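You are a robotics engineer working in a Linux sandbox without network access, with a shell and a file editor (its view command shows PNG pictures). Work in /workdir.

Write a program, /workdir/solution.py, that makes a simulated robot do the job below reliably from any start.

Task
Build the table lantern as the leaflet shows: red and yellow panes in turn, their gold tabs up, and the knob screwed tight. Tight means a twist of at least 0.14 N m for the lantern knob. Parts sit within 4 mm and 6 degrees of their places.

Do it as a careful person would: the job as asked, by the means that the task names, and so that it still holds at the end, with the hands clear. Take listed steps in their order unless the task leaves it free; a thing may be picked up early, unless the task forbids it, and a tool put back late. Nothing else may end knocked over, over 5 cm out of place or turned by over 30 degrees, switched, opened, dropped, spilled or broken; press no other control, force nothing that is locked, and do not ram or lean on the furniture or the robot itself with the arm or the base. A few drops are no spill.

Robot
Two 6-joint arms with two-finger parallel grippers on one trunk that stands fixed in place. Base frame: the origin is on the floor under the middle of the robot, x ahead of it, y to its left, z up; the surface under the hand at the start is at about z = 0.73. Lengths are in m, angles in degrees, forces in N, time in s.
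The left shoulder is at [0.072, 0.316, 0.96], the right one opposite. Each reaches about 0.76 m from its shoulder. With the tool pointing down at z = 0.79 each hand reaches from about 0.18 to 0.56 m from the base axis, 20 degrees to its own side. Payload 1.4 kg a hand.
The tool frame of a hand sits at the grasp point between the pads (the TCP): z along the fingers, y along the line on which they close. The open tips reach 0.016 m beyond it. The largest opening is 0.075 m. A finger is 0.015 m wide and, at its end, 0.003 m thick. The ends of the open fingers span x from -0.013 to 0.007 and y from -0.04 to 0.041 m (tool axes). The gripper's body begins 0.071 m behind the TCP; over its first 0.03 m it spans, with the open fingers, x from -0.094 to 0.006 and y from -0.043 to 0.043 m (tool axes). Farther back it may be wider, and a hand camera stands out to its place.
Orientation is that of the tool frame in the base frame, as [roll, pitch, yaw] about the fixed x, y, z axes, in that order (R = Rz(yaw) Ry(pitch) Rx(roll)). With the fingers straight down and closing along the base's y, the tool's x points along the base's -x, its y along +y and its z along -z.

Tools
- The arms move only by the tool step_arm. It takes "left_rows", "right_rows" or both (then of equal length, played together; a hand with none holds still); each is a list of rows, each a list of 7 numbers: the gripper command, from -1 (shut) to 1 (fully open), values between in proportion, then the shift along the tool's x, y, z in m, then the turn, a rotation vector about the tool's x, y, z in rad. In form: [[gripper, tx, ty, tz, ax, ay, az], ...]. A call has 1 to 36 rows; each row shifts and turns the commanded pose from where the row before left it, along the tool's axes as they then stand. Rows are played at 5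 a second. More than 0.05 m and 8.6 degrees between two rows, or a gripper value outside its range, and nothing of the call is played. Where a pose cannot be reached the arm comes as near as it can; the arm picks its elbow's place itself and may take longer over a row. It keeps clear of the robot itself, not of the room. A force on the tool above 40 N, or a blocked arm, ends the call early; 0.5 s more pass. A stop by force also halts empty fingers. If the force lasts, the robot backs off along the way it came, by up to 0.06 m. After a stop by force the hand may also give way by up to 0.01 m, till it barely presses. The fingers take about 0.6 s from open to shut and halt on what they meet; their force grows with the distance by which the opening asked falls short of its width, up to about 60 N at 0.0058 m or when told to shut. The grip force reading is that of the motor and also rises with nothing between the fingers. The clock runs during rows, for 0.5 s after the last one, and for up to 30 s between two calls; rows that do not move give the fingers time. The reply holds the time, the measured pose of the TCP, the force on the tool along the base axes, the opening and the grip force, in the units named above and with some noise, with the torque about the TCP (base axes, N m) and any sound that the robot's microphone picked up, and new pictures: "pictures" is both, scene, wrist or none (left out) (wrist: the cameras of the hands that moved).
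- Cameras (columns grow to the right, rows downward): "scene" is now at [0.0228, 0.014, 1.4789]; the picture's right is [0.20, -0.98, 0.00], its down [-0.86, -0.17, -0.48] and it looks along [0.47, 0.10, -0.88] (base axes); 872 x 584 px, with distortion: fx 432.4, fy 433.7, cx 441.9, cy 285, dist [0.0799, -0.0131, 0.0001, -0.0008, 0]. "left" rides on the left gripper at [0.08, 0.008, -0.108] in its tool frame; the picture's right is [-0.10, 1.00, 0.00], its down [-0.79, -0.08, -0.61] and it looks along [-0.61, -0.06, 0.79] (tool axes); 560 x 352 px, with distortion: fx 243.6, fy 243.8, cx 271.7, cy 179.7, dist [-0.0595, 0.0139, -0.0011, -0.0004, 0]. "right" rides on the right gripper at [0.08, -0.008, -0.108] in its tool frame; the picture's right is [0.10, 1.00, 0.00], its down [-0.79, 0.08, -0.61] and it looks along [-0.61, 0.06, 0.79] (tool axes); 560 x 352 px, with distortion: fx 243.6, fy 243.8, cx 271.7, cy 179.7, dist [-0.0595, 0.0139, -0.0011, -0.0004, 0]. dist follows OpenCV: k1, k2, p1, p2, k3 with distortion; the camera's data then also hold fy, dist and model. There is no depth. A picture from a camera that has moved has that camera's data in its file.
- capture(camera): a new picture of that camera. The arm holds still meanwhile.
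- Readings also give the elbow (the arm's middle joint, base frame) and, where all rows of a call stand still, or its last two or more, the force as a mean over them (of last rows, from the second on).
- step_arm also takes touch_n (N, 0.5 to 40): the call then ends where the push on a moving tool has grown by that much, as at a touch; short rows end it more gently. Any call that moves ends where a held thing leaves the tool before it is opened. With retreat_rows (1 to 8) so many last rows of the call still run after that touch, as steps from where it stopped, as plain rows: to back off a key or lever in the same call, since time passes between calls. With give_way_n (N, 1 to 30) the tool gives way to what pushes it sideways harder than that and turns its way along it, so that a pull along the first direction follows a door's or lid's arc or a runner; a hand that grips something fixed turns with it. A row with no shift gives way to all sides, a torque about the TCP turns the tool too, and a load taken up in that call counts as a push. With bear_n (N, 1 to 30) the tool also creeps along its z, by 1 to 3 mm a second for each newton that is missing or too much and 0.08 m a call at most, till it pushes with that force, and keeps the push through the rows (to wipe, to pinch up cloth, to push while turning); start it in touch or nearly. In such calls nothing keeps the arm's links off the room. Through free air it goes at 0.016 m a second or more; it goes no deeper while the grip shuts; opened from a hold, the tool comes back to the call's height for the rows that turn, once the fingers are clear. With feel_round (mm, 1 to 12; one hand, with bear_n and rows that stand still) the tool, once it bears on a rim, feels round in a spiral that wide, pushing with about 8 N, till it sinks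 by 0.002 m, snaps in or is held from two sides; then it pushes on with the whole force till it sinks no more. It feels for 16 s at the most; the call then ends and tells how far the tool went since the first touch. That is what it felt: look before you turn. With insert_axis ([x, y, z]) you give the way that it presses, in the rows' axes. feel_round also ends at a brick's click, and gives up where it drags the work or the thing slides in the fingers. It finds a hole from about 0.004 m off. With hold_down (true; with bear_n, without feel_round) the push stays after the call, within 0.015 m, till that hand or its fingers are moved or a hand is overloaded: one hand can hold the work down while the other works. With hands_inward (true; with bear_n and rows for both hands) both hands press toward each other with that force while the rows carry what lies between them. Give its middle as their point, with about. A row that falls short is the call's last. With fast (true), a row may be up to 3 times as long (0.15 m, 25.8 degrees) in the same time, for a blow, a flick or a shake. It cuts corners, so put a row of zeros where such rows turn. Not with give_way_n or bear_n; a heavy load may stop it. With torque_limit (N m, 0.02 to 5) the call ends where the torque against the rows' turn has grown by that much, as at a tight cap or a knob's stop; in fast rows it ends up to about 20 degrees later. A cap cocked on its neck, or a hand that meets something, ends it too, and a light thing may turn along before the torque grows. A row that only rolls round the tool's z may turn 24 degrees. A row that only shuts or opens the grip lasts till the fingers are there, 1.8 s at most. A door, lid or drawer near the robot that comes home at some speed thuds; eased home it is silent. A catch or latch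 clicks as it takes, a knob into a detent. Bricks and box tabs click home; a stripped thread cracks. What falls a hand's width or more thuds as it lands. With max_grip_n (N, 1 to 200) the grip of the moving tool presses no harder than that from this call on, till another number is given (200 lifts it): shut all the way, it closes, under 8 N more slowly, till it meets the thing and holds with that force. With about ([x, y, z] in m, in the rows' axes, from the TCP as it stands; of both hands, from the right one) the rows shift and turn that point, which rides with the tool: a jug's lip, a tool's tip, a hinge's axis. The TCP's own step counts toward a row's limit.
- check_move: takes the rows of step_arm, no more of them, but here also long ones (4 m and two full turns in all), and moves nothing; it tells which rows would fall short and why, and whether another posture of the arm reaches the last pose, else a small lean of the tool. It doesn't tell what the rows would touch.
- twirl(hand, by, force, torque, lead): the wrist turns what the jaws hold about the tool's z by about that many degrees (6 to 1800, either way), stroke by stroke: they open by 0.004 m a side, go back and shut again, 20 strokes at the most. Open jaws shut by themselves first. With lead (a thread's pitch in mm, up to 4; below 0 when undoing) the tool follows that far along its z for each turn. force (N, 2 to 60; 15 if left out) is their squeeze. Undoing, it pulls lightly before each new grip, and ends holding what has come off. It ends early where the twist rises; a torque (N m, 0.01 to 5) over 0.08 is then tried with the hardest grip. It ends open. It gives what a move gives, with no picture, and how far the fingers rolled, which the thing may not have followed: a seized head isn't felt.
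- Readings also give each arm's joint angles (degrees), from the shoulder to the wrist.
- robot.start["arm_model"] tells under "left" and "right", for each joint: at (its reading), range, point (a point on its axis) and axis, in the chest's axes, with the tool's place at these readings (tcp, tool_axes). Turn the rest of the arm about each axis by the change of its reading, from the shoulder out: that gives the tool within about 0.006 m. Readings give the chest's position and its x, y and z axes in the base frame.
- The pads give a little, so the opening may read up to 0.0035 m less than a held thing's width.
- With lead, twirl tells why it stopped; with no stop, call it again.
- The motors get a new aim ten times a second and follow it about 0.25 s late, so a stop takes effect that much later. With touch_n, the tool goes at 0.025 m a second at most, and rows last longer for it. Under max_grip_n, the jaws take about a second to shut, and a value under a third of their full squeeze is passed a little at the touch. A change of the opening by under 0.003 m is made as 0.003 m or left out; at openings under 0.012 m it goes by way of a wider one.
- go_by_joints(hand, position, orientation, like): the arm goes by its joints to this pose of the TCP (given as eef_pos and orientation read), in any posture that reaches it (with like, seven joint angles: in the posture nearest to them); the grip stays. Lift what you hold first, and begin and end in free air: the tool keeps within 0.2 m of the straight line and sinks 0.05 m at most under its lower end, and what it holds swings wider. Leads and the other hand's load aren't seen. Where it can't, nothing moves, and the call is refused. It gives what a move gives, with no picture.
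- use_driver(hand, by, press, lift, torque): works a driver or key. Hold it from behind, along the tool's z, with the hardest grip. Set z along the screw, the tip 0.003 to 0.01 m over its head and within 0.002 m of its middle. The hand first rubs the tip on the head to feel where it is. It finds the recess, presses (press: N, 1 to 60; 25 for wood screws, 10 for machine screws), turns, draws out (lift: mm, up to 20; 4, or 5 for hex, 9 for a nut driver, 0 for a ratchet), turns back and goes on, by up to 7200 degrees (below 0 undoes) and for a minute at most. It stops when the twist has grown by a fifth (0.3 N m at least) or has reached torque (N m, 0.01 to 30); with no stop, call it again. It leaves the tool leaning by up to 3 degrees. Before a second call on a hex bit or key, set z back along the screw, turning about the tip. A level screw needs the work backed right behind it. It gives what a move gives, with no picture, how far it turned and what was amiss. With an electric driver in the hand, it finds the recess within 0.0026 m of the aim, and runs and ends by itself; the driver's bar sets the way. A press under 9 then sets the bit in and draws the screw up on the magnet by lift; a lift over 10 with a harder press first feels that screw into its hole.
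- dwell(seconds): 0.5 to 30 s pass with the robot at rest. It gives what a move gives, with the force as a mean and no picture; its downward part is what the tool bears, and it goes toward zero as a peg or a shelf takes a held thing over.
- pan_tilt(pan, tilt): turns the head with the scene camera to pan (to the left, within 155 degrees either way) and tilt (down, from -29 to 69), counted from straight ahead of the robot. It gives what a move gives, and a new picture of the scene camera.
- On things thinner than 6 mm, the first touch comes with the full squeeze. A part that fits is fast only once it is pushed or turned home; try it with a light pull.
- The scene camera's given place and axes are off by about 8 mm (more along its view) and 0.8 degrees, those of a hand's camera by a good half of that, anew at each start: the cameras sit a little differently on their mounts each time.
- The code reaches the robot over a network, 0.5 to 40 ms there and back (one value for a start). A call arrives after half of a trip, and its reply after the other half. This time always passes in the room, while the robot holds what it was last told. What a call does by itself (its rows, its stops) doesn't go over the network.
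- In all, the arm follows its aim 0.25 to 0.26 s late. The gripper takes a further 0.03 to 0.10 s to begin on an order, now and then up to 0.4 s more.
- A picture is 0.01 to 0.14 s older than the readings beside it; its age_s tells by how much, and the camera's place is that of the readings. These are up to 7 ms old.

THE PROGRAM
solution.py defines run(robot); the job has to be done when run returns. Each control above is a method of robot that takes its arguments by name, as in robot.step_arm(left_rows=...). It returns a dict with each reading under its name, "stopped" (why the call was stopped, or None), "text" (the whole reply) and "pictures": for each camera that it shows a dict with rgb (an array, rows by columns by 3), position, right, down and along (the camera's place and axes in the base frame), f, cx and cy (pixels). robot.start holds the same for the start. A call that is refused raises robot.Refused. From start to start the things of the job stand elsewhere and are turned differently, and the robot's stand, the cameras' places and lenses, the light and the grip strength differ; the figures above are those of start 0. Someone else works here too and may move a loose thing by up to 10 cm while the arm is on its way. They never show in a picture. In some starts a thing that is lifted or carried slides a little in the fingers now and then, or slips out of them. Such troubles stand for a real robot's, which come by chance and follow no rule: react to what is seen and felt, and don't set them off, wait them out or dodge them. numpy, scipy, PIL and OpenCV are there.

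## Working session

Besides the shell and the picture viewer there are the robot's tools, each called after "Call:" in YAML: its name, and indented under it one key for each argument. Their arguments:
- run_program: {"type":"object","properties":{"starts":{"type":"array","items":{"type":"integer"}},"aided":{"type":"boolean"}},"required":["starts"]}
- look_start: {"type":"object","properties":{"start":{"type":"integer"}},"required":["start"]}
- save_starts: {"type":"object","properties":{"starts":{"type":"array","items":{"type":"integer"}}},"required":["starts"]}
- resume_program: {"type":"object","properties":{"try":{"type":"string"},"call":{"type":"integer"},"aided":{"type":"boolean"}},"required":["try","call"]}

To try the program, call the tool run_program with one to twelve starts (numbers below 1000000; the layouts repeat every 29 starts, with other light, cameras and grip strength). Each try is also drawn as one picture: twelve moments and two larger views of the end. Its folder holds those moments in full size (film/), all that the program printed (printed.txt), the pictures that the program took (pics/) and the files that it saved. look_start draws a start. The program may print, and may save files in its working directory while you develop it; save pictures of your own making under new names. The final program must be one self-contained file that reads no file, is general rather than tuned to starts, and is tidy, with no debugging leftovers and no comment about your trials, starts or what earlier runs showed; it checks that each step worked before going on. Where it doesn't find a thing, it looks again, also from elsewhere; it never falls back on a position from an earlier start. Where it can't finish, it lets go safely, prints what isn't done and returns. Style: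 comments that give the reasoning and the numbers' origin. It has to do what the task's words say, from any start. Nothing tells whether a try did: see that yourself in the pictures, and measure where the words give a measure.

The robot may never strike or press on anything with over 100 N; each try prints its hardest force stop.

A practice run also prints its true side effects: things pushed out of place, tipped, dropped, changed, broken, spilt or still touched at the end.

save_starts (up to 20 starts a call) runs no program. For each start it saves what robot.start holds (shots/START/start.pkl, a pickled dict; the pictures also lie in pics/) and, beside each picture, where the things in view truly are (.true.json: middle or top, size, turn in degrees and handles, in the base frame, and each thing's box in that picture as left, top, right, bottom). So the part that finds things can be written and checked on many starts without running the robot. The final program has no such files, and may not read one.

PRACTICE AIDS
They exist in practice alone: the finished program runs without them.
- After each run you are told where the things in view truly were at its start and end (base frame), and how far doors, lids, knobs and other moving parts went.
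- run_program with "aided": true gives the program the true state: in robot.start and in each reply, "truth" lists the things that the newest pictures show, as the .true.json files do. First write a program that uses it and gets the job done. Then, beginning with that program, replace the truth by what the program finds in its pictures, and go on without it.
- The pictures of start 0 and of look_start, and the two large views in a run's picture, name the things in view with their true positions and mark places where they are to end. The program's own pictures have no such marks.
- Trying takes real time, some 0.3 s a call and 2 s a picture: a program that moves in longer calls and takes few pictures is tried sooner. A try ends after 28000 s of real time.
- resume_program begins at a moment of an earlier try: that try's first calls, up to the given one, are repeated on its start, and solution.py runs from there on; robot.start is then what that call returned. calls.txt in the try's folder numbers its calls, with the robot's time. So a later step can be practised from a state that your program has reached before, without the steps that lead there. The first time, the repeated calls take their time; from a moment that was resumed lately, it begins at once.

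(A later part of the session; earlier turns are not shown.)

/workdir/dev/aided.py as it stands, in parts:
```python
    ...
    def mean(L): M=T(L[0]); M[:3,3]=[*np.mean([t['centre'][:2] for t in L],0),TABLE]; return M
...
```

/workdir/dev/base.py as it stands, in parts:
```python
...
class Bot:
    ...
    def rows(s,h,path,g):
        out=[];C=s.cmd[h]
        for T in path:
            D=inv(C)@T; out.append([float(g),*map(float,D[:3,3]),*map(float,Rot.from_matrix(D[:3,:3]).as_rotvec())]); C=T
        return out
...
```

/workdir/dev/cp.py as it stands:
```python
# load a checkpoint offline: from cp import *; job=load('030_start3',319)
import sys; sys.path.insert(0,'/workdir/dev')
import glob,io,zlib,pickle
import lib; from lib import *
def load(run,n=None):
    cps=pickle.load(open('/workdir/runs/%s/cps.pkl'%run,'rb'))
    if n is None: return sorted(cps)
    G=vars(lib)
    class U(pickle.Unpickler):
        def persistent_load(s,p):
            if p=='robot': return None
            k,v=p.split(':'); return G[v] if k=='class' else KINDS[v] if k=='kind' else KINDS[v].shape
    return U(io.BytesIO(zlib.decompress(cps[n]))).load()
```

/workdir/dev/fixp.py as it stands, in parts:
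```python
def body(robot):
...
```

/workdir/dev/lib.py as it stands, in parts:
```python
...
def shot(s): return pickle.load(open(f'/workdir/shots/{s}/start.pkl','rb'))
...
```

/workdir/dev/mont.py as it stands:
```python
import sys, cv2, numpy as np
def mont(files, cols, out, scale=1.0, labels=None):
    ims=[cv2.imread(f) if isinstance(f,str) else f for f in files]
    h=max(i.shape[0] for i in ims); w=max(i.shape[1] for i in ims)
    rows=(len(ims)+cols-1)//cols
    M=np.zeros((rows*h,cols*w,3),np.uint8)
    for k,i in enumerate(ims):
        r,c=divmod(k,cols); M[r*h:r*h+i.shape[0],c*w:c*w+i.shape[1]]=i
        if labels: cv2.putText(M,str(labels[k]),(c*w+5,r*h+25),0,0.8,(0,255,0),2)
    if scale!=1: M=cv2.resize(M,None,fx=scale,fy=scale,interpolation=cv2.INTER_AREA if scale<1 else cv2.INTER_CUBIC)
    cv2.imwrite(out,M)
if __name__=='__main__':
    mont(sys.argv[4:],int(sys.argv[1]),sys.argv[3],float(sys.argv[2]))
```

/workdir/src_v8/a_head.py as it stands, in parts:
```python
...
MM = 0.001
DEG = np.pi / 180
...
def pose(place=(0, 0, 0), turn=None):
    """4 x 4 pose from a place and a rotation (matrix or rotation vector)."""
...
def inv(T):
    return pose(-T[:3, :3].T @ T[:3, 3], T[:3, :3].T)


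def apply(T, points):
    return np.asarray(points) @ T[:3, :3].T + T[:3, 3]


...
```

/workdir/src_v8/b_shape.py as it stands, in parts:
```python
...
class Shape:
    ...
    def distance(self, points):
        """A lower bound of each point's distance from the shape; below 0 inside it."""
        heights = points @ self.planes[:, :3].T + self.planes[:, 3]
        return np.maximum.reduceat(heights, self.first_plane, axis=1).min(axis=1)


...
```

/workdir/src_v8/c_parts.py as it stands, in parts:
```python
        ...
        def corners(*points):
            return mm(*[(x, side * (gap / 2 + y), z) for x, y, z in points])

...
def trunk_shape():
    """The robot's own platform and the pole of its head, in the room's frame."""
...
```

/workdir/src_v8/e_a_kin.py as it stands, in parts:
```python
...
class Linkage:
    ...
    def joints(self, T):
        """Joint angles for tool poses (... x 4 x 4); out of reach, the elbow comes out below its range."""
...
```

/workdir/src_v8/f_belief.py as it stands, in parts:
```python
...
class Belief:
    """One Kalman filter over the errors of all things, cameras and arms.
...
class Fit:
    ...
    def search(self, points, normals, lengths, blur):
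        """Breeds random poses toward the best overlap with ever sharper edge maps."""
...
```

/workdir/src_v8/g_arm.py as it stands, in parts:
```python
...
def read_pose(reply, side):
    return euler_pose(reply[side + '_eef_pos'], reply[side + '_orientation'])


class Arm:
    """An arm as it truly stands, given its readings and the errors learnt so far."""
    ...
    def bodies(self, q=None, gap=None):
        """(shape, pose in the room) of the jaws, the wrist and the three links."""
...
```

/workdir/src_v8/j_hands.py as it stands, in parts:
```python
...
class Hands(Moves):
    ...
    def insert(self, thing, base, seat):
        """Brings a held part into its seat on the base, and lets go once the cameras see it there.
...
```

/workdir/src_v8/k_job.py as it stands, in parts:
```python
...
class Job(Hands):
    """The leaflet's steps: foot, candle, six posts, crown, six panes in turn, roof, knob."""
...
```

View /workdir/runs/036_start50/film.png

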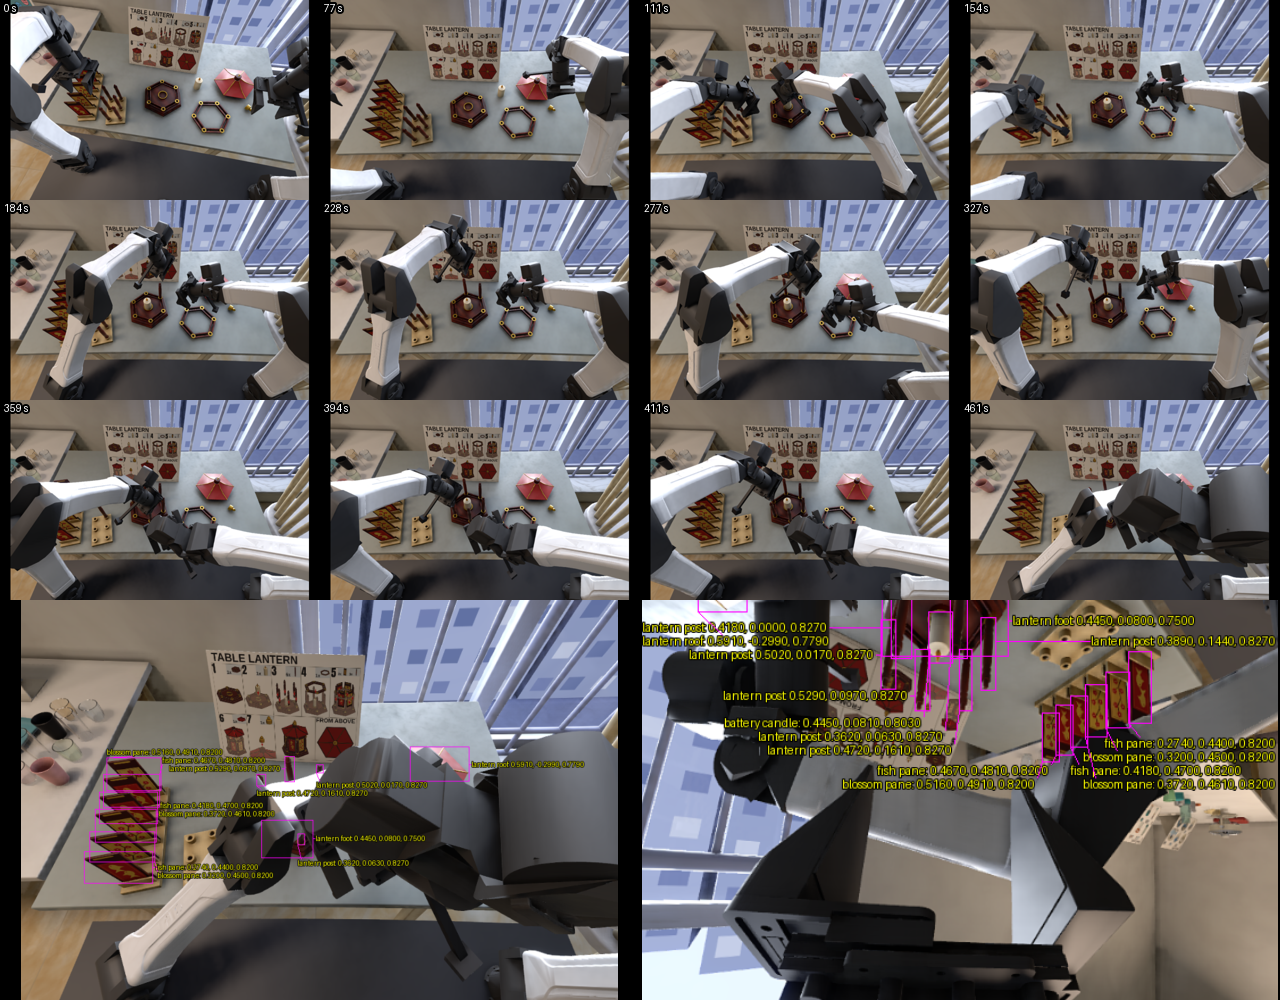

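```bash
cd /workdir; export OMP_NUM_THREADS=1 OPENBLAS_NUM_THREADS=1; python3 - <<'E'
import sys; sys.path.insert(0,'/workdir/dev')
from lib import *
import cp
log={r.get('_n'):(k,kw,r) for k,kw,r in pickle.load(open('runs/036_start50/log.pkl','rb'))}
job=cp.load('036_start50',245)
def mind(job):
    out=[]
    for i,(s,T) in enumerate(job.left.bodies()):
        for j,(s2,T2) in enumerate(job.right.bodies()):
            out.append((max(s.distance(apply(inv(T)@T2,s2.skin)).min(),s2.distance(apply(inv(T2)@T,s.skin)).min())/MM,i,j))
    return [(round(d),i,j) for d,i,j in sorted(out)[:3]]
for n in [247,249,251,253,256,257,258,259,260,263,266,269,270]:
    k,kw,r=log[n]
    if 'left_eef_pos' not in r: continue
    for a in job.arms: a.q=a.linkage.joints(read_pose(r,a.side))
    print(n,k,{a:len(b) if 'rows' in a else b for a,b in kw.items()},r['left_joint angles'],r['right_joint angles'],mind(job))
    print('    ',[l[:420] for l in r['text'].split('\n') if not any(l.startswith(p) for p in('left_','right_','time','chest','head'))])
E
```

```text
247 step_arm {'right_rows': 12} [27.8, 2.5, 0.0, 108.8, 37.8, 89.7, -5.6] [68.7, -12.1, 0.0, 85.4, 74.5, 116.0, 28.8] [(180, 1, 0), (182, 3, 0), (182, 4, 0)]
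     ["right joints allow a turn about the tool's z of: [90.0, -160.0]"]
249 step_arm {'left_rows': 34} [58.7, 55.5, 0.0, 62.2, 52.7, 71.5, -82.8] [68.7, -12.1, 0.0, 85.3, 74.6, 116.0, 28.8] [(43, 3, 0), (51, 2, 0), (71, 4, 0)]
     ["left joints allow a turn about the tool's z of: [30.0, -210.0]"]
251 step_arm {'left_rows': 4} [59.1, 57.7, 0.0, 64.0, 48.9, 71.8, -82.7] [68.7, -12.1, 0.0, 85.3, 74.6, 116.0, 28.8] [(42, 3, 0), (51, 2, 0), (88, 4, 0)]
     ["left joints allow a turn about the tool's z of: [30.0, -210.0]"]
253 step_arm {'left_rows': 6} [59.0, 60.0, 0.0, 65.4, 45.1, 71.8, -82.8] [68.7, -12.2, 0.0, 85.3, 74.7, 116.0, 28.8] [(42, 3, 0), (51, 2, 0), (106, 4, 0)]
     ["left joints allow a turn about the tool's z of: [30.0, 0.0]"]
256 step_arm {'left_rows': 14} [58.8, 55.6, 0.0, 61.2, 53.6, 71.9, -82.8] [68.8, -12.2, 0.0, 85.2, 74.7, 116.0, 28.9] [(43, 3, 0), (51, 2, 0), (69, 4, 0)]
     ["left joints allow a turn about the tool's z of: [30.0, -210.0]"]
257 step_arm {'left_rows': 28} [59.5, 52.9, 0.0, 50.6, 65.9, 72.7, -82.0] [68.8, -12.2, 0.0, 85.2, 74.7, 116.0, 28.9] [(39, 3, 0), (44, 4, 0), (49, 2, 0)]
     ['left hand out of reach, approached as far as the arm can: row 4 (row 4: the arm would meet the other arm; short by 0.011 m and 0.0 degrees)', "left joints allow a turn about the tool's z of: [0.0, -40.0]"]
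258 go_by_joints {'hand': 'left', 'position': [0.3179, -0.1542, 0.8782], 'orientation': [171.3, 18.4, 35.4]} [59.4, 52.9, 0.0, 50.8, 65.8, 72.5, -82.1] [68.8, -12.2, 0.0, 85.2, 74.7, 116.0, 28.9] [(39, 3, 0), (45, 4, 0), (49, 2, 0)]
     []
259 go_by_joints {'hand': 'right', 'position': [0.2091, -0.0651, 1.1295], 'orientation': [-175.0, 40.3, -145.9]} [59.4, 52.9, 0.0, 50.8, 65.8, 72.5, -82.1] [68.8, -12.1, 0.0, 85.2, 74.7, 116.1, 28.9] [(39, 3, 0), (45, 4, 0), (49, 2, 0)]
     []
260 step_arm {'right_rows': 31} [59.4, 52.9, 0.0, 50.9, 65.8, 72.5, -82.1] [71.9, -9.7, 0.0, 83.2, 75.6, 118.7, 30.2] [(38, 3, 0), (39, 2, 0), (59, 4, 0)]
     ['right hand out of reach, approached as far as the arm can: row 2 (row 2: the arm would meet the other arm; short by 0.015 m and 2.0 degrees)', "right joints allow a turn about the tool's z of: [0.0, 0.0]"]
263 step_arm {'right_rows': 32} [59.4, 52.9, 0.0, 50.9, 66.1, 72.5, -82.1] [71.8, -9.6, 0.0, 83.2, 75.6, 118.7, 30.2] [(38, 3, 0), (39, 2, 0), (59, 4, 0)]
     ['right hand out of reach, approached as far as the arm can: row 1 (row 1: the arm would meet the other arm; short by 0.015 m and 2.0 degrees)', "right joints allow a turn about the tool's z of: [0.0, 0.0]"]
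266 step_arm {'right_rows': 29} [59.4, 52.9, 0.0, 51.0, 66.2, 72.5, -82.1] [71.8, -9.6, 0.0, 83.2, 75.6, 118.7, 30.1] [(39, 3, 0), (39, 2, 0), (59, 4, 0)]
     ['right hand out of reach, approached as far as the arm can: row 1 (row 1: the arm would meet the other arm; short by 0.02 m and 2.0 degrees)', "right joints allow a turn about the tool's z of: [0.0, 0.0]"]
269 step_arm {'right_rows': 29} [59.4, 53.0, 0.0, 51.3, 66.2, 72.5, -82.1] [71.9, -9.6, 0.0, 83.2, 75.7, 118.7, 30.2] [(39, 3, 0), (39, 2, 0), (60, 4, 0)]
     ['right hand out of reach, approached as far as the arm can: row 1 (row 1: the arm would meet the other arm; short by 0.019 m and 2.0 degrees)', "right joints allow a turn about the tool's z of: [0.0, 0.0]"]
270 step_arm {'right_rows': 20} [59.4, 53.0, 0.0, 51.4, 66.2, 72.5, -82.1] [71.9, -9.6, 0.0, 83.2, 75.7, 118.7, 30.2] [(39, 3, 0), (39, 2, 0), (60, 4, 0)]
     ['right hand out of reach, approached as far as the arm can: row 1 (row 1: the arm would meet the other arm; short by 0.043 m and 8.0 degrees)', "right joints allow a turn about the tool's z of: [0.0, 0.0]"]
```

```bash
cd /workdir; export OMP_NUM_THREADS=1 OPENBLAS_NUM_THREADS=1; cat > dev/gd.py <<'E'
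import sys; sys.path.insert(0,'/workdir/dev')
from lib import *
import cp,re
from collections import defaultdict
def dists(job):
    out={}; L,R=job.left.bodies(),job.right.bodies()
    for i,(s,T) in enumerate(L):
        for j,(s2,T2) in enumerate(R):
            if np.linalg.norm(apply(T,s.corners.mean(0))-apply(T2,s2.corners.mean(0)))>0.42: continue
            out[i,j]=cKDTree(apply(T,s.skin[::2])).query(apply(T2,s2.skin[::4]),distance_upper_bound=0.12)[0].min()/MM
    return out
best=defaultdict(list)
for run in sorted(glob.glob('/workdir/runs/03[0-6]_*')):
    name=os.path.basename(run)
    if not os.path.exists(run+'/log.pkl'): continue
    log=pickle.load(open(run+'/log.pkl','rb')); job=Job.__new__(Job); b=Belief(); job.left,job.right=job.arms=[Arm(b,shot(0),s) for s in('left','right')]
    for a in job.arms: a.errors*=0; a.base.T=pose(a.linkage.base)
    low={}; last=None
    for k,kw,r in log[1:]:
        if k!='step_arm': continue
        P=np.r_[r['left_eef_pos'],r['right_eef_pos']]; guard=re.search(r'\((row \d+: [^)]*)\)',r['text'])
        if last is not None and np.abs(P-last).max()<0.012 and not guard: continue
        last=P
        for a in job.arms: a.q=a.linkage.joints(read_pose(r,a.side)); a.gap=r[a.side+'_finger_gap']
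        d=dists(job)
        if guard: print(name,r['_n'],guard.group(1),[(round(v),k) for k,v in sorted(d.items(),key=lambda e:e[1])[:3] if v<120],flush=True)
        else:
            for p,v in d.items(): p=tuple(sorted(p)); low[p]=min(low.get(p,999),v)
    for p,v in low.items(): best[p].append(v)
for p,v in sorted(best.items()): print(p,np.sort(v)[:10].round())
E
time python3 dev/gd.py
```

```text
030_start7 287 row 16: the arm would meet the robot's body; short by 0.005 m and 4.0 degrees []
030_start7 295 row 7: the arm would meet the robot's body; short by 0.021 m and 4.0 degrees []
030_start7 303 row 7: the arm would meet the robot's body; short by 0.019 m and 4.0 degrees []
030_start7 311 row 7: the arm would meet the robot's body; short by 0.02 m and 4.0 degrees []
030_start7 319 row 7: the arm would meet the robot's body; short by 0.02 m and 5.0 degrees []
034_start93 87 row 6: the arm would meet the other arm; short by 0.004 m and 0.0 degrees [(4, (2, 0)), (21, (2, 1)), (27, (2, 4))]
036_start50 257 row 4: the arm would meet the other arm; short by 0.011 m and 0.0 degrees [(4, (3, 0)), (11, (4, 0)), (58, (1, 0))]
036_start50 260 row 2: the arm would meet the other arm; short by 0.015 m and 2.0 degrees [(2, (3, 0)), (25, (4, 0)), (60, (2, 0))]
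036_start50 263 row 1: the arm would meet the other arm; short by 0.015 m and 2.0 degrees [(2, (3, 0)), (25, (4, 0)), (60, (2, 0))]
036_start50 266 row 1: the arm would meet the other arm; short by 0.02 m and 2.0 degrees [(3, (3, 0)), (25, (4, 0)), (60, (2, 0))]
036_start50 269 row 1: the arm would meet the other arm; short by 0.019 m and 2.0 degrees [(2, (3, 0)), (25, (4, 0)), (60, (2, 0))]
036_start50 270 row 1: the arm would meet the other arm; short by 0.043 m and 8.0 degrees [(2, (3, 0)), (25, (4, 0)), (60, (2, 0))]
(0, 0) [25. 26. 27. 30. 31. 31. 34. 34. 34. 36.]
(0, 1) [ 6.  9. 20. 35. 37. 39. 40. 41. 41. 41.]
(0, 2) [ 3.  4. 49. 56. 62. 67. 70. 83. 89. 92.]
(0, 3) [ 7. 22. 37. 38. 38. 40. 40. 40. 43. 43.]
(0, 4) [20. 31. 32. 35. 36. 39. 39. 41. 41. 42.]
(1, 1) [33. 37. 69. 81. 83. 83. 88. 89. 92. 92.]
(1, 2) [ 21.  23.  87.  96. 999. 999. 999. 999. 999. 999.]
(1, 3) [61. 70. 72. 77. 77. 77. 80. 82. 85. 85.]
(1, 4) [21. 22. 63. 63. 64. 75. 77. 78. 78. 78.]
(2, 3) [ 57.  58.  81. 999. 999. 999. 999. 999. 999. 999.]
(2, 4) [ 28.  29.  73.  77.  82.  89.  91.  99. 105. 114.]
(3, 3) [ 63.  64.  74.  82.  88. 111. 117. 999. 999. 999.]
(3, 4) [37. 39. 44. 57. 65. 65. 71. 72. 72. 72.]
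(4, 4) [55. 65. 68. 69. 72. 72. 73. 76. 77. 77.]
real	0m25.058s
user	0m24.849s
sys	0m0.172s
```

```bash
cd /workdir; export OMP_NUM_THREADS=1 OPENBLAS_NUM_THREADS=1; cat > dev/gd2.py <<'E'
import sys; sys.path.insert(0,'/workdir/dev')
from lib import *
import re
TR=trunk_shape(); rows=[]
for run in sorted(glob.glob('/workdir/runs/0*_*')):
    name=os.path.basename(run)
    if not os.path.exists(run+'/log.pkl'): continue
    try: log=pickle.load(open(run+'/log.pkl','rb'))
    except Exception: continue
    if not isinstance(log,list) or len(log[0])!=3: continue
    b=Belief(); arms=[Arm(b,shot(0),s) for s in('left','right')]
    for a in arms: a.errors*=0; a.base.T=pose(a.linkage.base)
    low=[99,99]; last={}
    for k,kw,r in log[1:]:
        if k!='step_arm': continue
        guard=re.search(r"\((row \d+: [^)]*robot's body[^)]*)\)",r['text'])
        for a in arms:
            if a.side+'_rows' not in kw: continue
            P=np.array(r[a.side+'_eef_pos'])
            if a.side in last and np.abs(P-last[a.side]).max()<0.006 and not guard: continue
            last[a.side]=P
            a.q=a.linkage.joints(read_pose(r,a.side)); a.gap=r[a.side+'_finger_gap']
            if P[0]>0.36 and a.q[2]<115*DEG and not guard: continue
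            B=a.bodies(); d=[s.distance(apply(inv(T),TR.skin[::3])).min()/MM for s,T in B[:2]+B[3:]]
            own=min(B[2][0].distance(apply(inv(B[2][1])@T,s.skin[::3])).min() for s,T in B[:2])/MM
            if guard: print(name,r.get('_n'),guard.group(1)[-45:],'trunk',np.round(d),'own %.0f'%own,(a.q/DEG).round(),flush=True)
            else: low=[min(low[0],min(d)),min(low[1],own)]
    rows.append((name,*np.round(low)))
print(sorted([(r[1],r[0]) for r in rows])[:14]); print(sorted([(r[2],r[0]) for r in rows])[:14])
E
time python3 dev/gd2.py | sed 's/np.float64//g'
```

```text
030_start7 287 obot's body; short by 0.005 m and 4.0 degrees trunk [ 80.  79. 203. 137.] own -8 [ 10. -46. 143.  43. -11. -22.]
030_start7 295 obot's body; short by 0.021 m and 4.0 degrees trunk [113.  92. 177. 148.] own -0 [ 18. -48. 141.  42.  -7.  -6.]
030_start7 303 obot's body; short by 0.019 m and 4.0 degrees trunk [113.  92. 178. 148.] own -0 [ 18. -48. 141.  42.  -7.  -6.]
030_start7 311 robot's body; short by 0.02 m and 4.0 degrees trunk [112.  91. 177. 148.] own -1 [ 18. -48. 141.  42.  -8.  -6.]
030_start7 319 robot's body; short by 0.02 m and 5.0 degrees trunk [112.  91. 177. 148.] own -0 [ 18. -48. 141.  42.  -8.  -6.]
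[((3.0), '034_start30'), ((5.0), '030_start1'), ((6.0), '029_start1'), ((6.0), '033_start64'), ((7.0), '034_start93'), ((9.0), '036_start56'), ((12.0), '036_start55'), ((13.0), '033_start67'), ((13.0), '033_start77'), ((13.0), '036_start57'), ((14.0), '034_start31'), ((16.0), '029_start4'), ((17.0), '036_start52'), ((18.0), '030_start7')]
[((-2.0), '004_start4'), ((7.0), '033_start72'), ((14.0), '033_start62'), ((14.0), '034_start93'), ((15.0), '033_start64'), ((16.0), '034_start41'), ((18.0), '034_start40'), ((19.0), '033_start77'), ((22.0), '036_start49'), ((27.0), '032_start46'), ((28.0), '005_start28'), ((28.0), '010_start27'), ((28.0), '027_start0'), ((28.0), '027_start27')]
real	0m26.236s
user	0m24.906s
sys	0m0.692s
```

```bash
cd /workdir; grep -n "fixtures\|obstacles\|\.bodies(\|clearance(" src/*.py | cut -c1-190; cat src/e_a_kin.py | sed -n 1,72p
```

```text
src/h_eyes.py:126:            hiders += [(shape, back @ T, 0.7 * MM if own else 4 * MM) for shape, T in arm.bodies()[:1 if own else None]]
src/i_moves.py:132:    def fixtures(self, skip=None):
src/i_moves.py:136:    def obstacles(self, arm):
src/i_moves.py:139:        return np.vstack([self.fixtures(), self.skins([thing for thing in self.things if thing.parent is other])]
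src/i_moves.py:140:                         + [apply(T, shape.skin) for shape, T in other.bodies()])
src/i_moves.py:142:    def clearance(self, arm, q, points, gap=None, laden=True):
src/i_moves.py:144:        bodies, thing, least = arm.bodies(q, gap), self.held(arm), 60 * MM
src/i_moves.py:174:        points, ends = self.obstacles(arm), [arm.q, goal]
src/i_moves.py:175:        margins = [(self.clearance(arm, q, points) - 2 * MM, arm.world(q)[:3, 3]) for q in ends]
src/i_moves.py:182:                if self.clearance(arm, q, points) < needed:
src/i_moves.py:215:        points = self.fixtures()
src/i_moves.py:218:            gains = self.clearance(arm, arm.q, points) < 12 * MM and T[2, 3] < 1.08
src/i_moves.py:224:        points = self.obstacles(arm)
src/i_moves.py:226:        q = max(options, key=lambda q: min(self.clearance(arm, q, points), 30 * MM))
src/i_moves.py:255:        points, work = self.obstacles(arm), np.vstack([np.zeros((1, 3))] + [apply(T, shape.skin) for shape, T in busy])
src/i_moves.py:266:                room = min(self.clearance(arm, q[each], points, JAW_SPAN) + 15 * MM, self.clearance(arm, q[each], work, JAW_SPAN))
src/j_hands.py:59:        points, rooms = self.fixtures(thing), {}
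src/j_hands.py:65:                rooms[key] = min(self.clearance(plan.arm, plan.arm.joints_for(backed(tool, h)), points, plan.grip.opening, False)
src/j_hands.py:87:        others = self.fixtures(thing)
src/j_hands.py:116:        busy = [body for T in stops for body in arm.bodies(arm.joints_for(T @ hold), 60 * MM) + [(thing.shape, T)]]


# ---------------------------------------------------------------- kinematics

class Linkage:
    """One arm in closed form. Joints: swing, shoulder, elbow, wrist pitch, wrist yaw, roll.

    The three middle joints bend in one upright plane and are counted from straight up;
    the lengths and ranges are those of robot.start['arm_model'].
    """

    SHOULDER, UPPER, FORE, CRANK, WRIST = 0.02, 0.264, 0.245, 0.06, 0.074
    TCP = np.array([0.044, 0, 0.166])       # from the wrist's centre, in the tool's axes
    LOW = np.array([-140, -88, 14, -88, -88, -118]) * DEG       # the elbow is stretched at 14
    HIGH = np.array([140, 118, 175, 88, 88, 118]) * DEG

    def __init__(self, start, side):
        points = np.array(start['arm_model'][side]['point']) + start['chest position']
        self.base = np.array([*points[0, :2], points[1, 2]])

    def frames(self, q):
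        """Tool pose, and a point on and the axis of each joint, for joint angles (... x 6)."""
        swing, shoulder, elbow, pitch, yaw, roll = np.moveaxis(q, -1, 0)
        out = np.stack([np.cos(swing), np.sin(swing), 0 * swing], axis=-1)
        across = np.cross(Z, out)

        def leaning(angle):
            return np.sin(angle)[..., None] * out + np.cos(angle)[..., None] * Z

        bend = shoulder + elbow + pitch
        points = [self.base + 0 * out, self.base + self.SHOULDER * out]
        points.append(points[-1] + self.UPPER * leaning(shoulder))
        points.append(points[-1] + self.FORE * leaning(shoulder + elbow) + self.CRANK * leaning(shoulder + elbow - np.pi / 2))
        points += 2 * [points[-1] + self.WRIST * leaning(bend)]
        hinge = leaning(bend + np.pi / 2)
        z = np.cos(yaw)[..., None] * leaning(bend) - np.sin(yaw)[..., None] * across
        x = np.cos(roll)[..., None] * hinge + np.sin(roll)[..., None] * np.cross(z, hinge)
        T = np.zeros(q.shape[:-1] + (4, 4))
        T[..., :3, :3] = np.stack([x, np.cross(z, x), z], axis=-1)
        T[..., :3, 3] = points[-1] + T[..., :3, :3] @ self.TCP
        T[..., 3, 3] = 1
        return T, np.stack(points, axis=-2), np.stack([Z + 0 * out, across, across, across, hinge, z], axis=-2)

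    def tool(self, q):
        return self.frames(q)[0]

    def joints(self, T):
        """Joint angles for tool poses (... x 4 x 4); out of reach, the elbow comes out below its range."""
        centre = T[..., :3, 3] - T[..., :3, :3] @ self.TCP - self.base
        swing = np.arctan2(centre[..., 1], centre[..., 0])
        c, s = np.cos(swing)[..., None], np.sin(swing)[..., None]
        out, across = c * T[..., 0, :3] + s * T[..., 1, :3], c * T[..., 1, :3] - s * T[..., 0, :3]
        bend = np.arctan2(out[..., 2], T[..., 2, 2]) % (2 * np.pi)
        reach = np.hypot(centre[..., 0], centre[..., 1]) - self.SHOULDER - self.WRIST * np.sin(bend)
        rise = centre[..., 2] - self.WRIST * np.cos(bend)
        fore = np.hypot(self.FORE, self.CRANK)
        cosine = (reach ** 2 + rise ** 2 - self.UPPER ** 2 - fore ** 2) / (2 * self.UPPER * fore)
        knee = np.arccos(np.clip(cosine, -1, 1)) - np.maximum(cosine - 1, 0)
        shoulder = np.arctan2(reach, rise) - np.arctan2(fore * np.sin(knee), self.UPPER + fore * np.cos(knee))
        elbow = knee + np.arctan2(self.CRANK, self.FORE)
        return np.stack([swing, shoulder, elbow, bend - shoulder - elbow,
                         -np.arcsin(np.clip(across[..., 2], -1, 1)), np.arctan2(across[..., 0], across[..., 1])], axis=-1)

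    def room(self, q):
        """The least angle left to the end of any joint's range; the elbow's stretch counts a third."""
        low = (q - self.LOW) * [1, 1, 1 / 3, 1, 1, 1]
        return np.minimum(low, self.HIGH - q).min(axis=-1)


def grasp(place, facing, pitch):
    """Tool pose at a place: the fingers point down, then swing up by pitch toward the heading `facing`."""
    return pose(place, rot(facing * Z) @ rot((np.pi - pitch) * Y))
```

```bash
cd /workdir && ls && wc -l src/* && cat build.sh && cat src/i_moves*
```

```text
build.sh
dev
pics
runs
shots
solution.py
src
src_v1
src_v2
src_v3
src_v4
src_v5
src_v6
src_v7
src_v8
start0
view
   111 src/a_head.py
   131 src/b_shape.py
   198 src/c_parts.py
   190 src/d_view.py
    72 src/e_a_kin.py
    91 src/e_parts_how.py
   176 src/f_belief.py
   114 src/g_arm.py
   278 src/h_eyes.py
   283 src/i_moves.py
   253 src/j_hands.py
   410 src/k_job.py
  2307 total
#!/bin/sh
# build.sh            -> final solution.py ; build.sh EXP -> with dev hooks and dev/EXP.py
cd /workdir
if [ -z "$1" ]; then cat src/*.py > solution.py; else cat src/*.py dev/hooks.py $(for e in "$@"; do echo dev/$e.py; done) > solution.py; fi
python3 -c "import ast;ast.parse(open('solution.py').read())" && wc -l solution.py


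# ---------------------------------------------------------------- moving

class Moves(Eyes):
    """Brings the hands to true poses, through friction and sag, and clear of all that is known."""

    # Folded over its own base, an arm hides nothing from the head and keeps off the furniture beside it.
    PARK = np.array([45, -40, 115, 80, 0, 0]) * DEG

    def note(self, arm, reply, path=()):
        """Takes in the readings after a move along a path of joint angles."""
        for each in self.arms:
            q = each.linkage.joints(read_pose(reply, each.side))
            each.moved([*path[:-1], q] if each is arm else [q])
            each.gap, each.twist = reply[each.side + '_finger_gap'], reply[each.side + '_wrist_torque'][2]
        thing = self.held(arm)
        if thing and abs(arm.gap - arm.span) > 3.2 * MM:
            thing.lose()
            arm.weight = 0.0
            raise Trouble('the %s slipped out of the fingers' % thing.name)

    def play(self, arm, aims, path=(), **options):
        """Commands joint angles, one set to a row; a step that is too long for a row is split."""
        rows = []
        for T in arm.linkage.tool(np.array(aims)):
            way = step_between(arm.command, T)
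            for left in range(int(max(np.linalg.norm(way[:3]) / 0.048, np.linalg.norm(way[3:]) / (8.4 * DEG))) + 1, 0, -1):
                step = (step_between(arm.command, T) / left).round(4)       # as the robot reads it, lest the sums drift apart
                rows.append([float(arm.grip), *step.tolist()])
                arm.command = nudge(arm.command, step)
        for first in range(0, len(rows), 36):
            reply = self.robot.step_arm(**{arm.side + '_rows': rows[first:first + 36]}, **options)
            if reply['stopped'] or 'out of reach' in reply['text']:
                self.note(arm, reply)
                raise Trouble(reply['stopped'] or 'the %s arm fell short' % arm.side)
        self.note(arm, reply, path)

    def follow(self, arm, path):
        """Leads the joints along a list of readings, each by as much as friction and load hold it back.

        A joint that is to stay is aimed at the middle of its friction, where it does not creep.
        Returns how far each joint fell short, and how far it last ran one way.
        """
        anchor, aims, run = arm.q, [], np.zeros(6)
        for q in path:
            step = np.where(np.abs(q - anchor) > 0.07 * DEG, q - anchor, 0)
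            run = np.where(step * run < 0, 0, run) + step
            anchor = anchor + step
            lead = np.where(run > 0, arm.lead[1], np.where(run < 0, arm.lead[0], arm.lead.mean(axis=0)))
            lead = lead * (1 - np.array([.5, 0, .4, .6, .4, .4]) * np.exp(-np.abs(run) / (0.25 * DEG)))     # tiny moves meet less of it
            aims.append(np.clip(anchor + lead * arm.friction(q) + arm.weight * arm.sag(q), Linkage.LOW, Linkage.HIGH))
        self.play(arm, aims + aims[-1:], path)
        return anchor - arm.q, run

    @staticmethod
    def adapt(arm, short, run):
        """Learns from how far the joints fell short after a move through free air."""
        for way, moved in enumerate([run < -1 * DEG, run > 1 * DEG]):
            arm.lead[way] += 0.2 * np.clip(short, -0.4 * DEG, 0.4 * DEG) * moved

    def trace(self, arm, poses):
        """Moves the tool through true poses, of which the first is about the present one."""
        path = arm.joints_for(poses)
        if arm.linkage.room(path[1:]).min() < -1 * DEG:
            raise Trouble('out of reach of the %s arm' % arm.side)
        travel = np.where(np.abs(path[-1] - arm.q) > 0.1 * DEG, np.sign(path[-1] - path[-2]), arm.travel)
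        return self.follow(arm, list(arm.joints_for(poses[1:], travel)))

    def line(self, arm, T, pace=10 * MM, free=True):
        """Moves the tool straight to a true pose, by `pace` a row; not free: it may bear on something."""
        start = arm.world()
        way = gap_between(start, T)
        count = int(max(np.linalg.norm(way[:3]) / pace, np.linalg.norm(way[3:]) / (3 * DEG))) + 1
        outcome = self.trace(arm, np.array([pose(start[:3, 3] + share * way[:3], rot(share * way[3:]) @ start[:3, :3])
                                            for share in np.arange(count + 1) / count]))
        if free:
            self.adapt(arm, *outcome)

    def settle(self, arm, T, points, tolerance, slack=Z):
        """Corrects until points that ride on the tool stand where pose T would put them, less exactly along `slack`.

        A joint that is moved comes to rest some 0.15 degrees off at random, so each correction
        uses only those joints that gain more than they spoil.
        """
        weights, damping, extra = np.eye(3) - 0.7 * np.outer(slack, slack), 0.06 ** 2 * len(points), np.zeros(6)
        for attempt in range(12):
            now = apply(arm.world(), points)
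            miss = ((apply(T, points) - now) @ weights).ravel()
            if np.abs(miss).max() < tolerance * (1 + 0.08 * attempt):
                return
            _, pivots, axes = arm.linkage.frames(arm.q)
            levers = (np.cross(axes[:, None], now - pivots[:, None]) @ weights).reshape(6, -1).T
            options = []
            for used in list(itertools.product([0, 1], repeat=6))[1:]:
                A = levers * used
                step = np.linalg.solve(A.T @ A + damping * np.eye(6), A.T @ miss)
                options.append((np.sum((miss - A @ step) ** 2) + np.sum((0.1 * DEG * A) ** 2) + damping * step @ step, step))
            step = min(options, key=lambda option: option[0])[1]
            sense = np.sign(step)
            step = step + arm.bent(arm.q) - arm.bent(arm.q, np.where(sense, sense, arm.travel))
            step += sense * 0.07 * DEG * (np.abs(step) < 0.07 * DEG)
            before, extra = arm.q, extra * (extra * sense > 0)
            self.follow(arm, [before + step + extra])
            # A joint that stuck is asked for more the next time.
            extra = np.where(np.abs(arm.q - before) < 0.3 * np.abs(step), extra + 0.15 * DEG * sense, 0)

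    def relax(self, arm):
        """Takes the strain off the joints where they stand."""
        self.follow(arm, [arm.q])

    def open_jaws(self, arm, opening):
        grip = 2 * opening / JAW_SPAN - 1
        if grip != arm.grip:
            arm.grip = grip
            self.play(arm, [arm.linkage.joints(arm.command)] * 2)

    def shut_jaws(self, arm, squeeze):
        arm.grip = -1.0
        self.play(arm, [arm.linkage.joints(arm.command)] * 3, max_grip_n=squeeze)

    def sync(self, arm):
        """Makes the robot's commanded pose the present one, which rows then count from."""
        T = arm.linkage.tool(arm.q)
        place, angles = T[:3, 3].round(4), Rotation.from_matrix(T[:3, :3]).as_euler('xyz', degrees=True).round(1)
        reply = self.robot.go_by_joints(hand=arm.side, position=place.tolist(), orientation=angles.tolist())
        arm.command = euler_pose(place, angles)
        self.note(arm, reply)

    # ------------------------------------------------------------ finding a way

    def fixtures(self, skip=None):
        """Points on the robot's trunk and on all things at rest."""
        return np.vstack([apply(self.trunk(), self.TRUNK.skin), self.skins([thing for thing in self.known() if thing.parent not in self.arms and thing is not skip])])

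    def obstacles(self, arm):
        """Points on all that this arm must not touch."""
        other = self.other(arm)
        return np.vstack([self.fixtures(), self.skins([thing for thing in self.things if thing.parent is other])]
                         + [apply(T, shape.skin) for shape, T in other.bodies()])

    def clearance(self, arm, q, points, gap=None, laden=True):
        """Distance of the arm and its load from the points, the table and the furniture beside it, up to 60 mm."""
        bodies, thing, least = arm.bodies(q, gap), self.held(arm), 60 * MM
        if q[2] > 120 * DEG:
            # Folded so far, the hand nears its own upper arm. That distance is exact, and the robot stops at 5 mm.
            upper, at = bodies[2]
            own = min(upper.distance(apply(inv(at) @ T, shape.skin[::3])).min() for shape, T in bodies[:2]) - 8 * MM
            least = least if own > 0 else own
        if thing and laden:
            load = bodies[0][1] @ thing.T
            least = min(least, *(shape.distance(apply(inv(T) @ load, thing.shape.skin)).min() for shape, T in bodies[2:4]))
            bodies.append((thing.shape, load))
        for shape, T in bodies:
            corners = apply(T, shape.corners)
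            low, high = corners.min(axis=0), corners.max(axis=0)
            beside = TABLE_SIZE[1] / 2 + 0.1 - np.abs(corners[:, 1] - self.table[1, 3]).max()
            least = min(least, low[2] - TABLE, beside)
            near = points[((points > low - least) & (points < high + least)).all(axis=1)]
            if len(near):
                least = min(least, shape.distance(apply(inv(T), near)).min())
        return least

    @staticmethod
    def between(arm, a, b):
        """Readings from a to b, at most 25 mm and 5 degrees apart at the tool."""
        T = arm.linkage.tool(np.linspace(a, b, 21))
        turns = Rotation.from_matrix(T[1:, :3, :3] @ T[:-1, :3, :3].transpose(0, 2, 1)).magnitude()
        count = 20 * max(np.linalg.norm(np.diff(T[:, :3, 3], axis=0), axis=1).max() / (25 * MM), turns.max() / (5 * DEG))
        return list(np.linspace(a, b, int(count) + 2)[1:])

    def route(self, arm, goal):
        """Readings that lead to the goal clear of everything: straight in the joints, or by raised poses."""
        points, ends = self.obstacles(arm), [arm.q, goal]
        margins = [(self.clearance(arm, q, points) - 2 * MM, arm.world(q)[:3, 3]) for q in ends]

        def free(a, b):
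            # On the move the tool is up to 15 mm off its way; near the ends the way may be as tight as they are.
            for q in self.between(arm, a, b):
                here = arm.world(q)[:3, 3]
                needed = min(22 * MM, *(margin + 0.1 * np.linalg.norm(here - place) for margin, place in margins))
                if self.clearance(arm, q, points) < needed:
                    return False
            return True

        # Chains of stops grow from both ends in turn, upward at first and ever more at random, until two meet.
        random, trees = np.random.default_rng(0), [[[q]] for q in ends]
        for attempt in range(300):
            side = attempt % 2
            chain = trees[side][-1]
            for other in sorted(trees[1 - side], key=len)[:4]:
                if free(chain[-1], other[-1]):
                    stops = (other + chain[::-1]) if side else (chain + other[::-1])
                    return [q for a, b in zip(stops, stops[1:]) for q in self.between(arm, a, b) + [b]]
            tree, wild = trees[1 - side], min(1, attempt / 12)
            for _ in range(30):
                chain = tree[random.integers(len(tree))]
                T = arm.world(chain[-1])
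                T = pose(T[:3, 3] + random.uniform(0.02, 0.1) * Z + wild * (random.normal(0, 0.04, 3) - 0.02 * X),
                         rot(wild * random.normal(0, 0.15, 3)) @ T[:3, :3])
                q = arm.joints_for(T)
                if arm.linkage.room(q) > 2 * DEG and T[2, 3] < 1.25 and free(chain[-1], q):
                    tree.append(chain + [q])
                    break
        raise Trouble('no free way for the %s arm' % arm.side)

    def travel(self, arm, T):
        q = arm.joints_for(T)
        if arm.linkage.room(q) < -1 * DEG:
            raise Trouble('out of reach of the %s arm' % arm.side)
        self.adapt(arm, *self.follow(arm, self.route(arm, q)))

    def back_off(self, arm):
        """Lifts the hand straight up, as far as it can, until it and its load are clear of the parts."""
        points = self.fixtures()
        for _ in range(7):
            T = raised(arm.world(), 30 * MM)
            gains = self.clearance(arm, arm.q, points) < 12 * MM and T[2, 3] < 1.08
            if gains and arm.linkage.room(arm.joints_for(T)) > 0:
                self.line(arm, T, 5 * MM, free=False)

    def park(self, arm):
        """Folds the arm away, though less far if its load needs the room."""
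        points = self.obstacles(arm)
        options = [self.PARK * [np.sign(arm.linkage.base[1]), 1, 1, 1, 1, 1] + ahead * DEG * np.array([0, 1, -.7, -.3, 0, 0]) for ahead in (0, 15, 30, 45)]
        q = max(options, key=lambda q: min(self.clearance(arm, q, points), 30 * MM))
        if np.abs(arm.q - q).max() > 3 * DEG:
            self.follow(arm, self.route(arm, q))

    # ------------------------------------------------------------ posting a hand's camera

    def watch(self, arm, target, dip, across=None, busy=(), wanted=()):
        """Posts an idle arm where its camera sees a place from about `dip` above; False if it cannot.

        across: a heading that the line of sight should cross; busy: (shape, pose) pairs to keep clear of;
        wanted: points that should not be hidden.
        """
        tools = [arm.world()]
        for facing, slope, distance in itertools.product(AROUND, (-25, -15, -5, 5, 15), np.arange(0.23, 0.5, 0.05)):
            down = dip + slope * DEG
            sight = np.cos(down) * heading(facing * DEG) - np.sin(down) * Z
            # The camera sees past the fingers best some 18 degrees off the tool's axis.
            tools.append(grasp(target - distance * sight, facing * DEG, 72 * DEG - down) @ pose(-arm.mount[:3, 3]))
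        tools = np.array(tools)
        q, cameras = arm.joints_for(tools), tools @ arm.mount
        sights = target - cameras[:, :3, 3]
        # Near is sharp; the elbow should stay over the robot's own platform; staying put saves a move.
        merits = -2 * np.abs(np.linalg.norm(sights, axis=1) - 0.27) - 0.7 * np.abs(np.arcsin(-unit(sights)[:, 2]) - dip)
        merits -= 0.3 * np.maximum(np.sign(arm.linkage.base[1]) * q[:, 0], 0) + 0.3 * np.maximum(-q[:, 1], 0)
        if across is not None:
            merits += np.abs(np.sin(np.arctan2(sights[:, 1], sights[:, 0]) - across))
        x, y, z = apply(inv(cameras[0]), target)
        merits[0] += 0.12 if abs(x) < 0.35 * z and -0.55 * z < y < -0.1 * z and z < 0.5 else -np.inf
        merits[arm.linkage.room(q) < 3 * DEG] = -np.inf
        points, work = self.obstacles(arm), np.vstack([np.zeros((1, 3))] + [apply(T, shape.skin) for shape, T in busy])
        screens = Group([(thing.shape, thing.world()) for thing in self.known() if thing.parent not in self.arms] + [(self.TRUNK, self.trunk())])
        best, best_merit = None, -np.inf
        for each in np.argsort(-merits):
            if merits[each] <= best_merit:
                break
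            # What stands within a hand's breadth of the target belongs to the view.
            blocked, *hidden = screens.hides(np.array([target - 0.13 * unit(sights[each]), *wanted]), cameras[each, :3, 3], 3 * MM)
            merit = merits[each] - 0.6 * sum(hidden) / max(len(hidden), 1)
            if not blocked and merit > best_merit:
                # The other arm gets a wider berth than things at rest; an arm that stays put is surer of its place.
                room = min(self.clearance(arm, q[each], points, JAW_SPAN) + 15 * MM, self.clearance(arm, q[each], work, JAW_SPAN))
                if room > (40 if each else 33) * MM:
                    best, best_merit = each, merit
        if best is None:
            return False
        if best:
            self.travel(arm, tools[best])
        self.open_jaws(arm, JAW_SPAN)
        return True

    def peer(self, target, dip=55 * DEG, across=None):
        """Looks down on a place with the nearest idle hand that can, and checks all that shows."""
        for arm in sorted(self.arms, key=lambda arm: np.linalg.norm(arm.linkage.base - target)):
            if not self.held(arm) and self.watch(arm, target, dip, across):
                view = self.picture(arm.camera)
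                self.survey(view, arm.camera)
                return view, arm.camera
        return None
```

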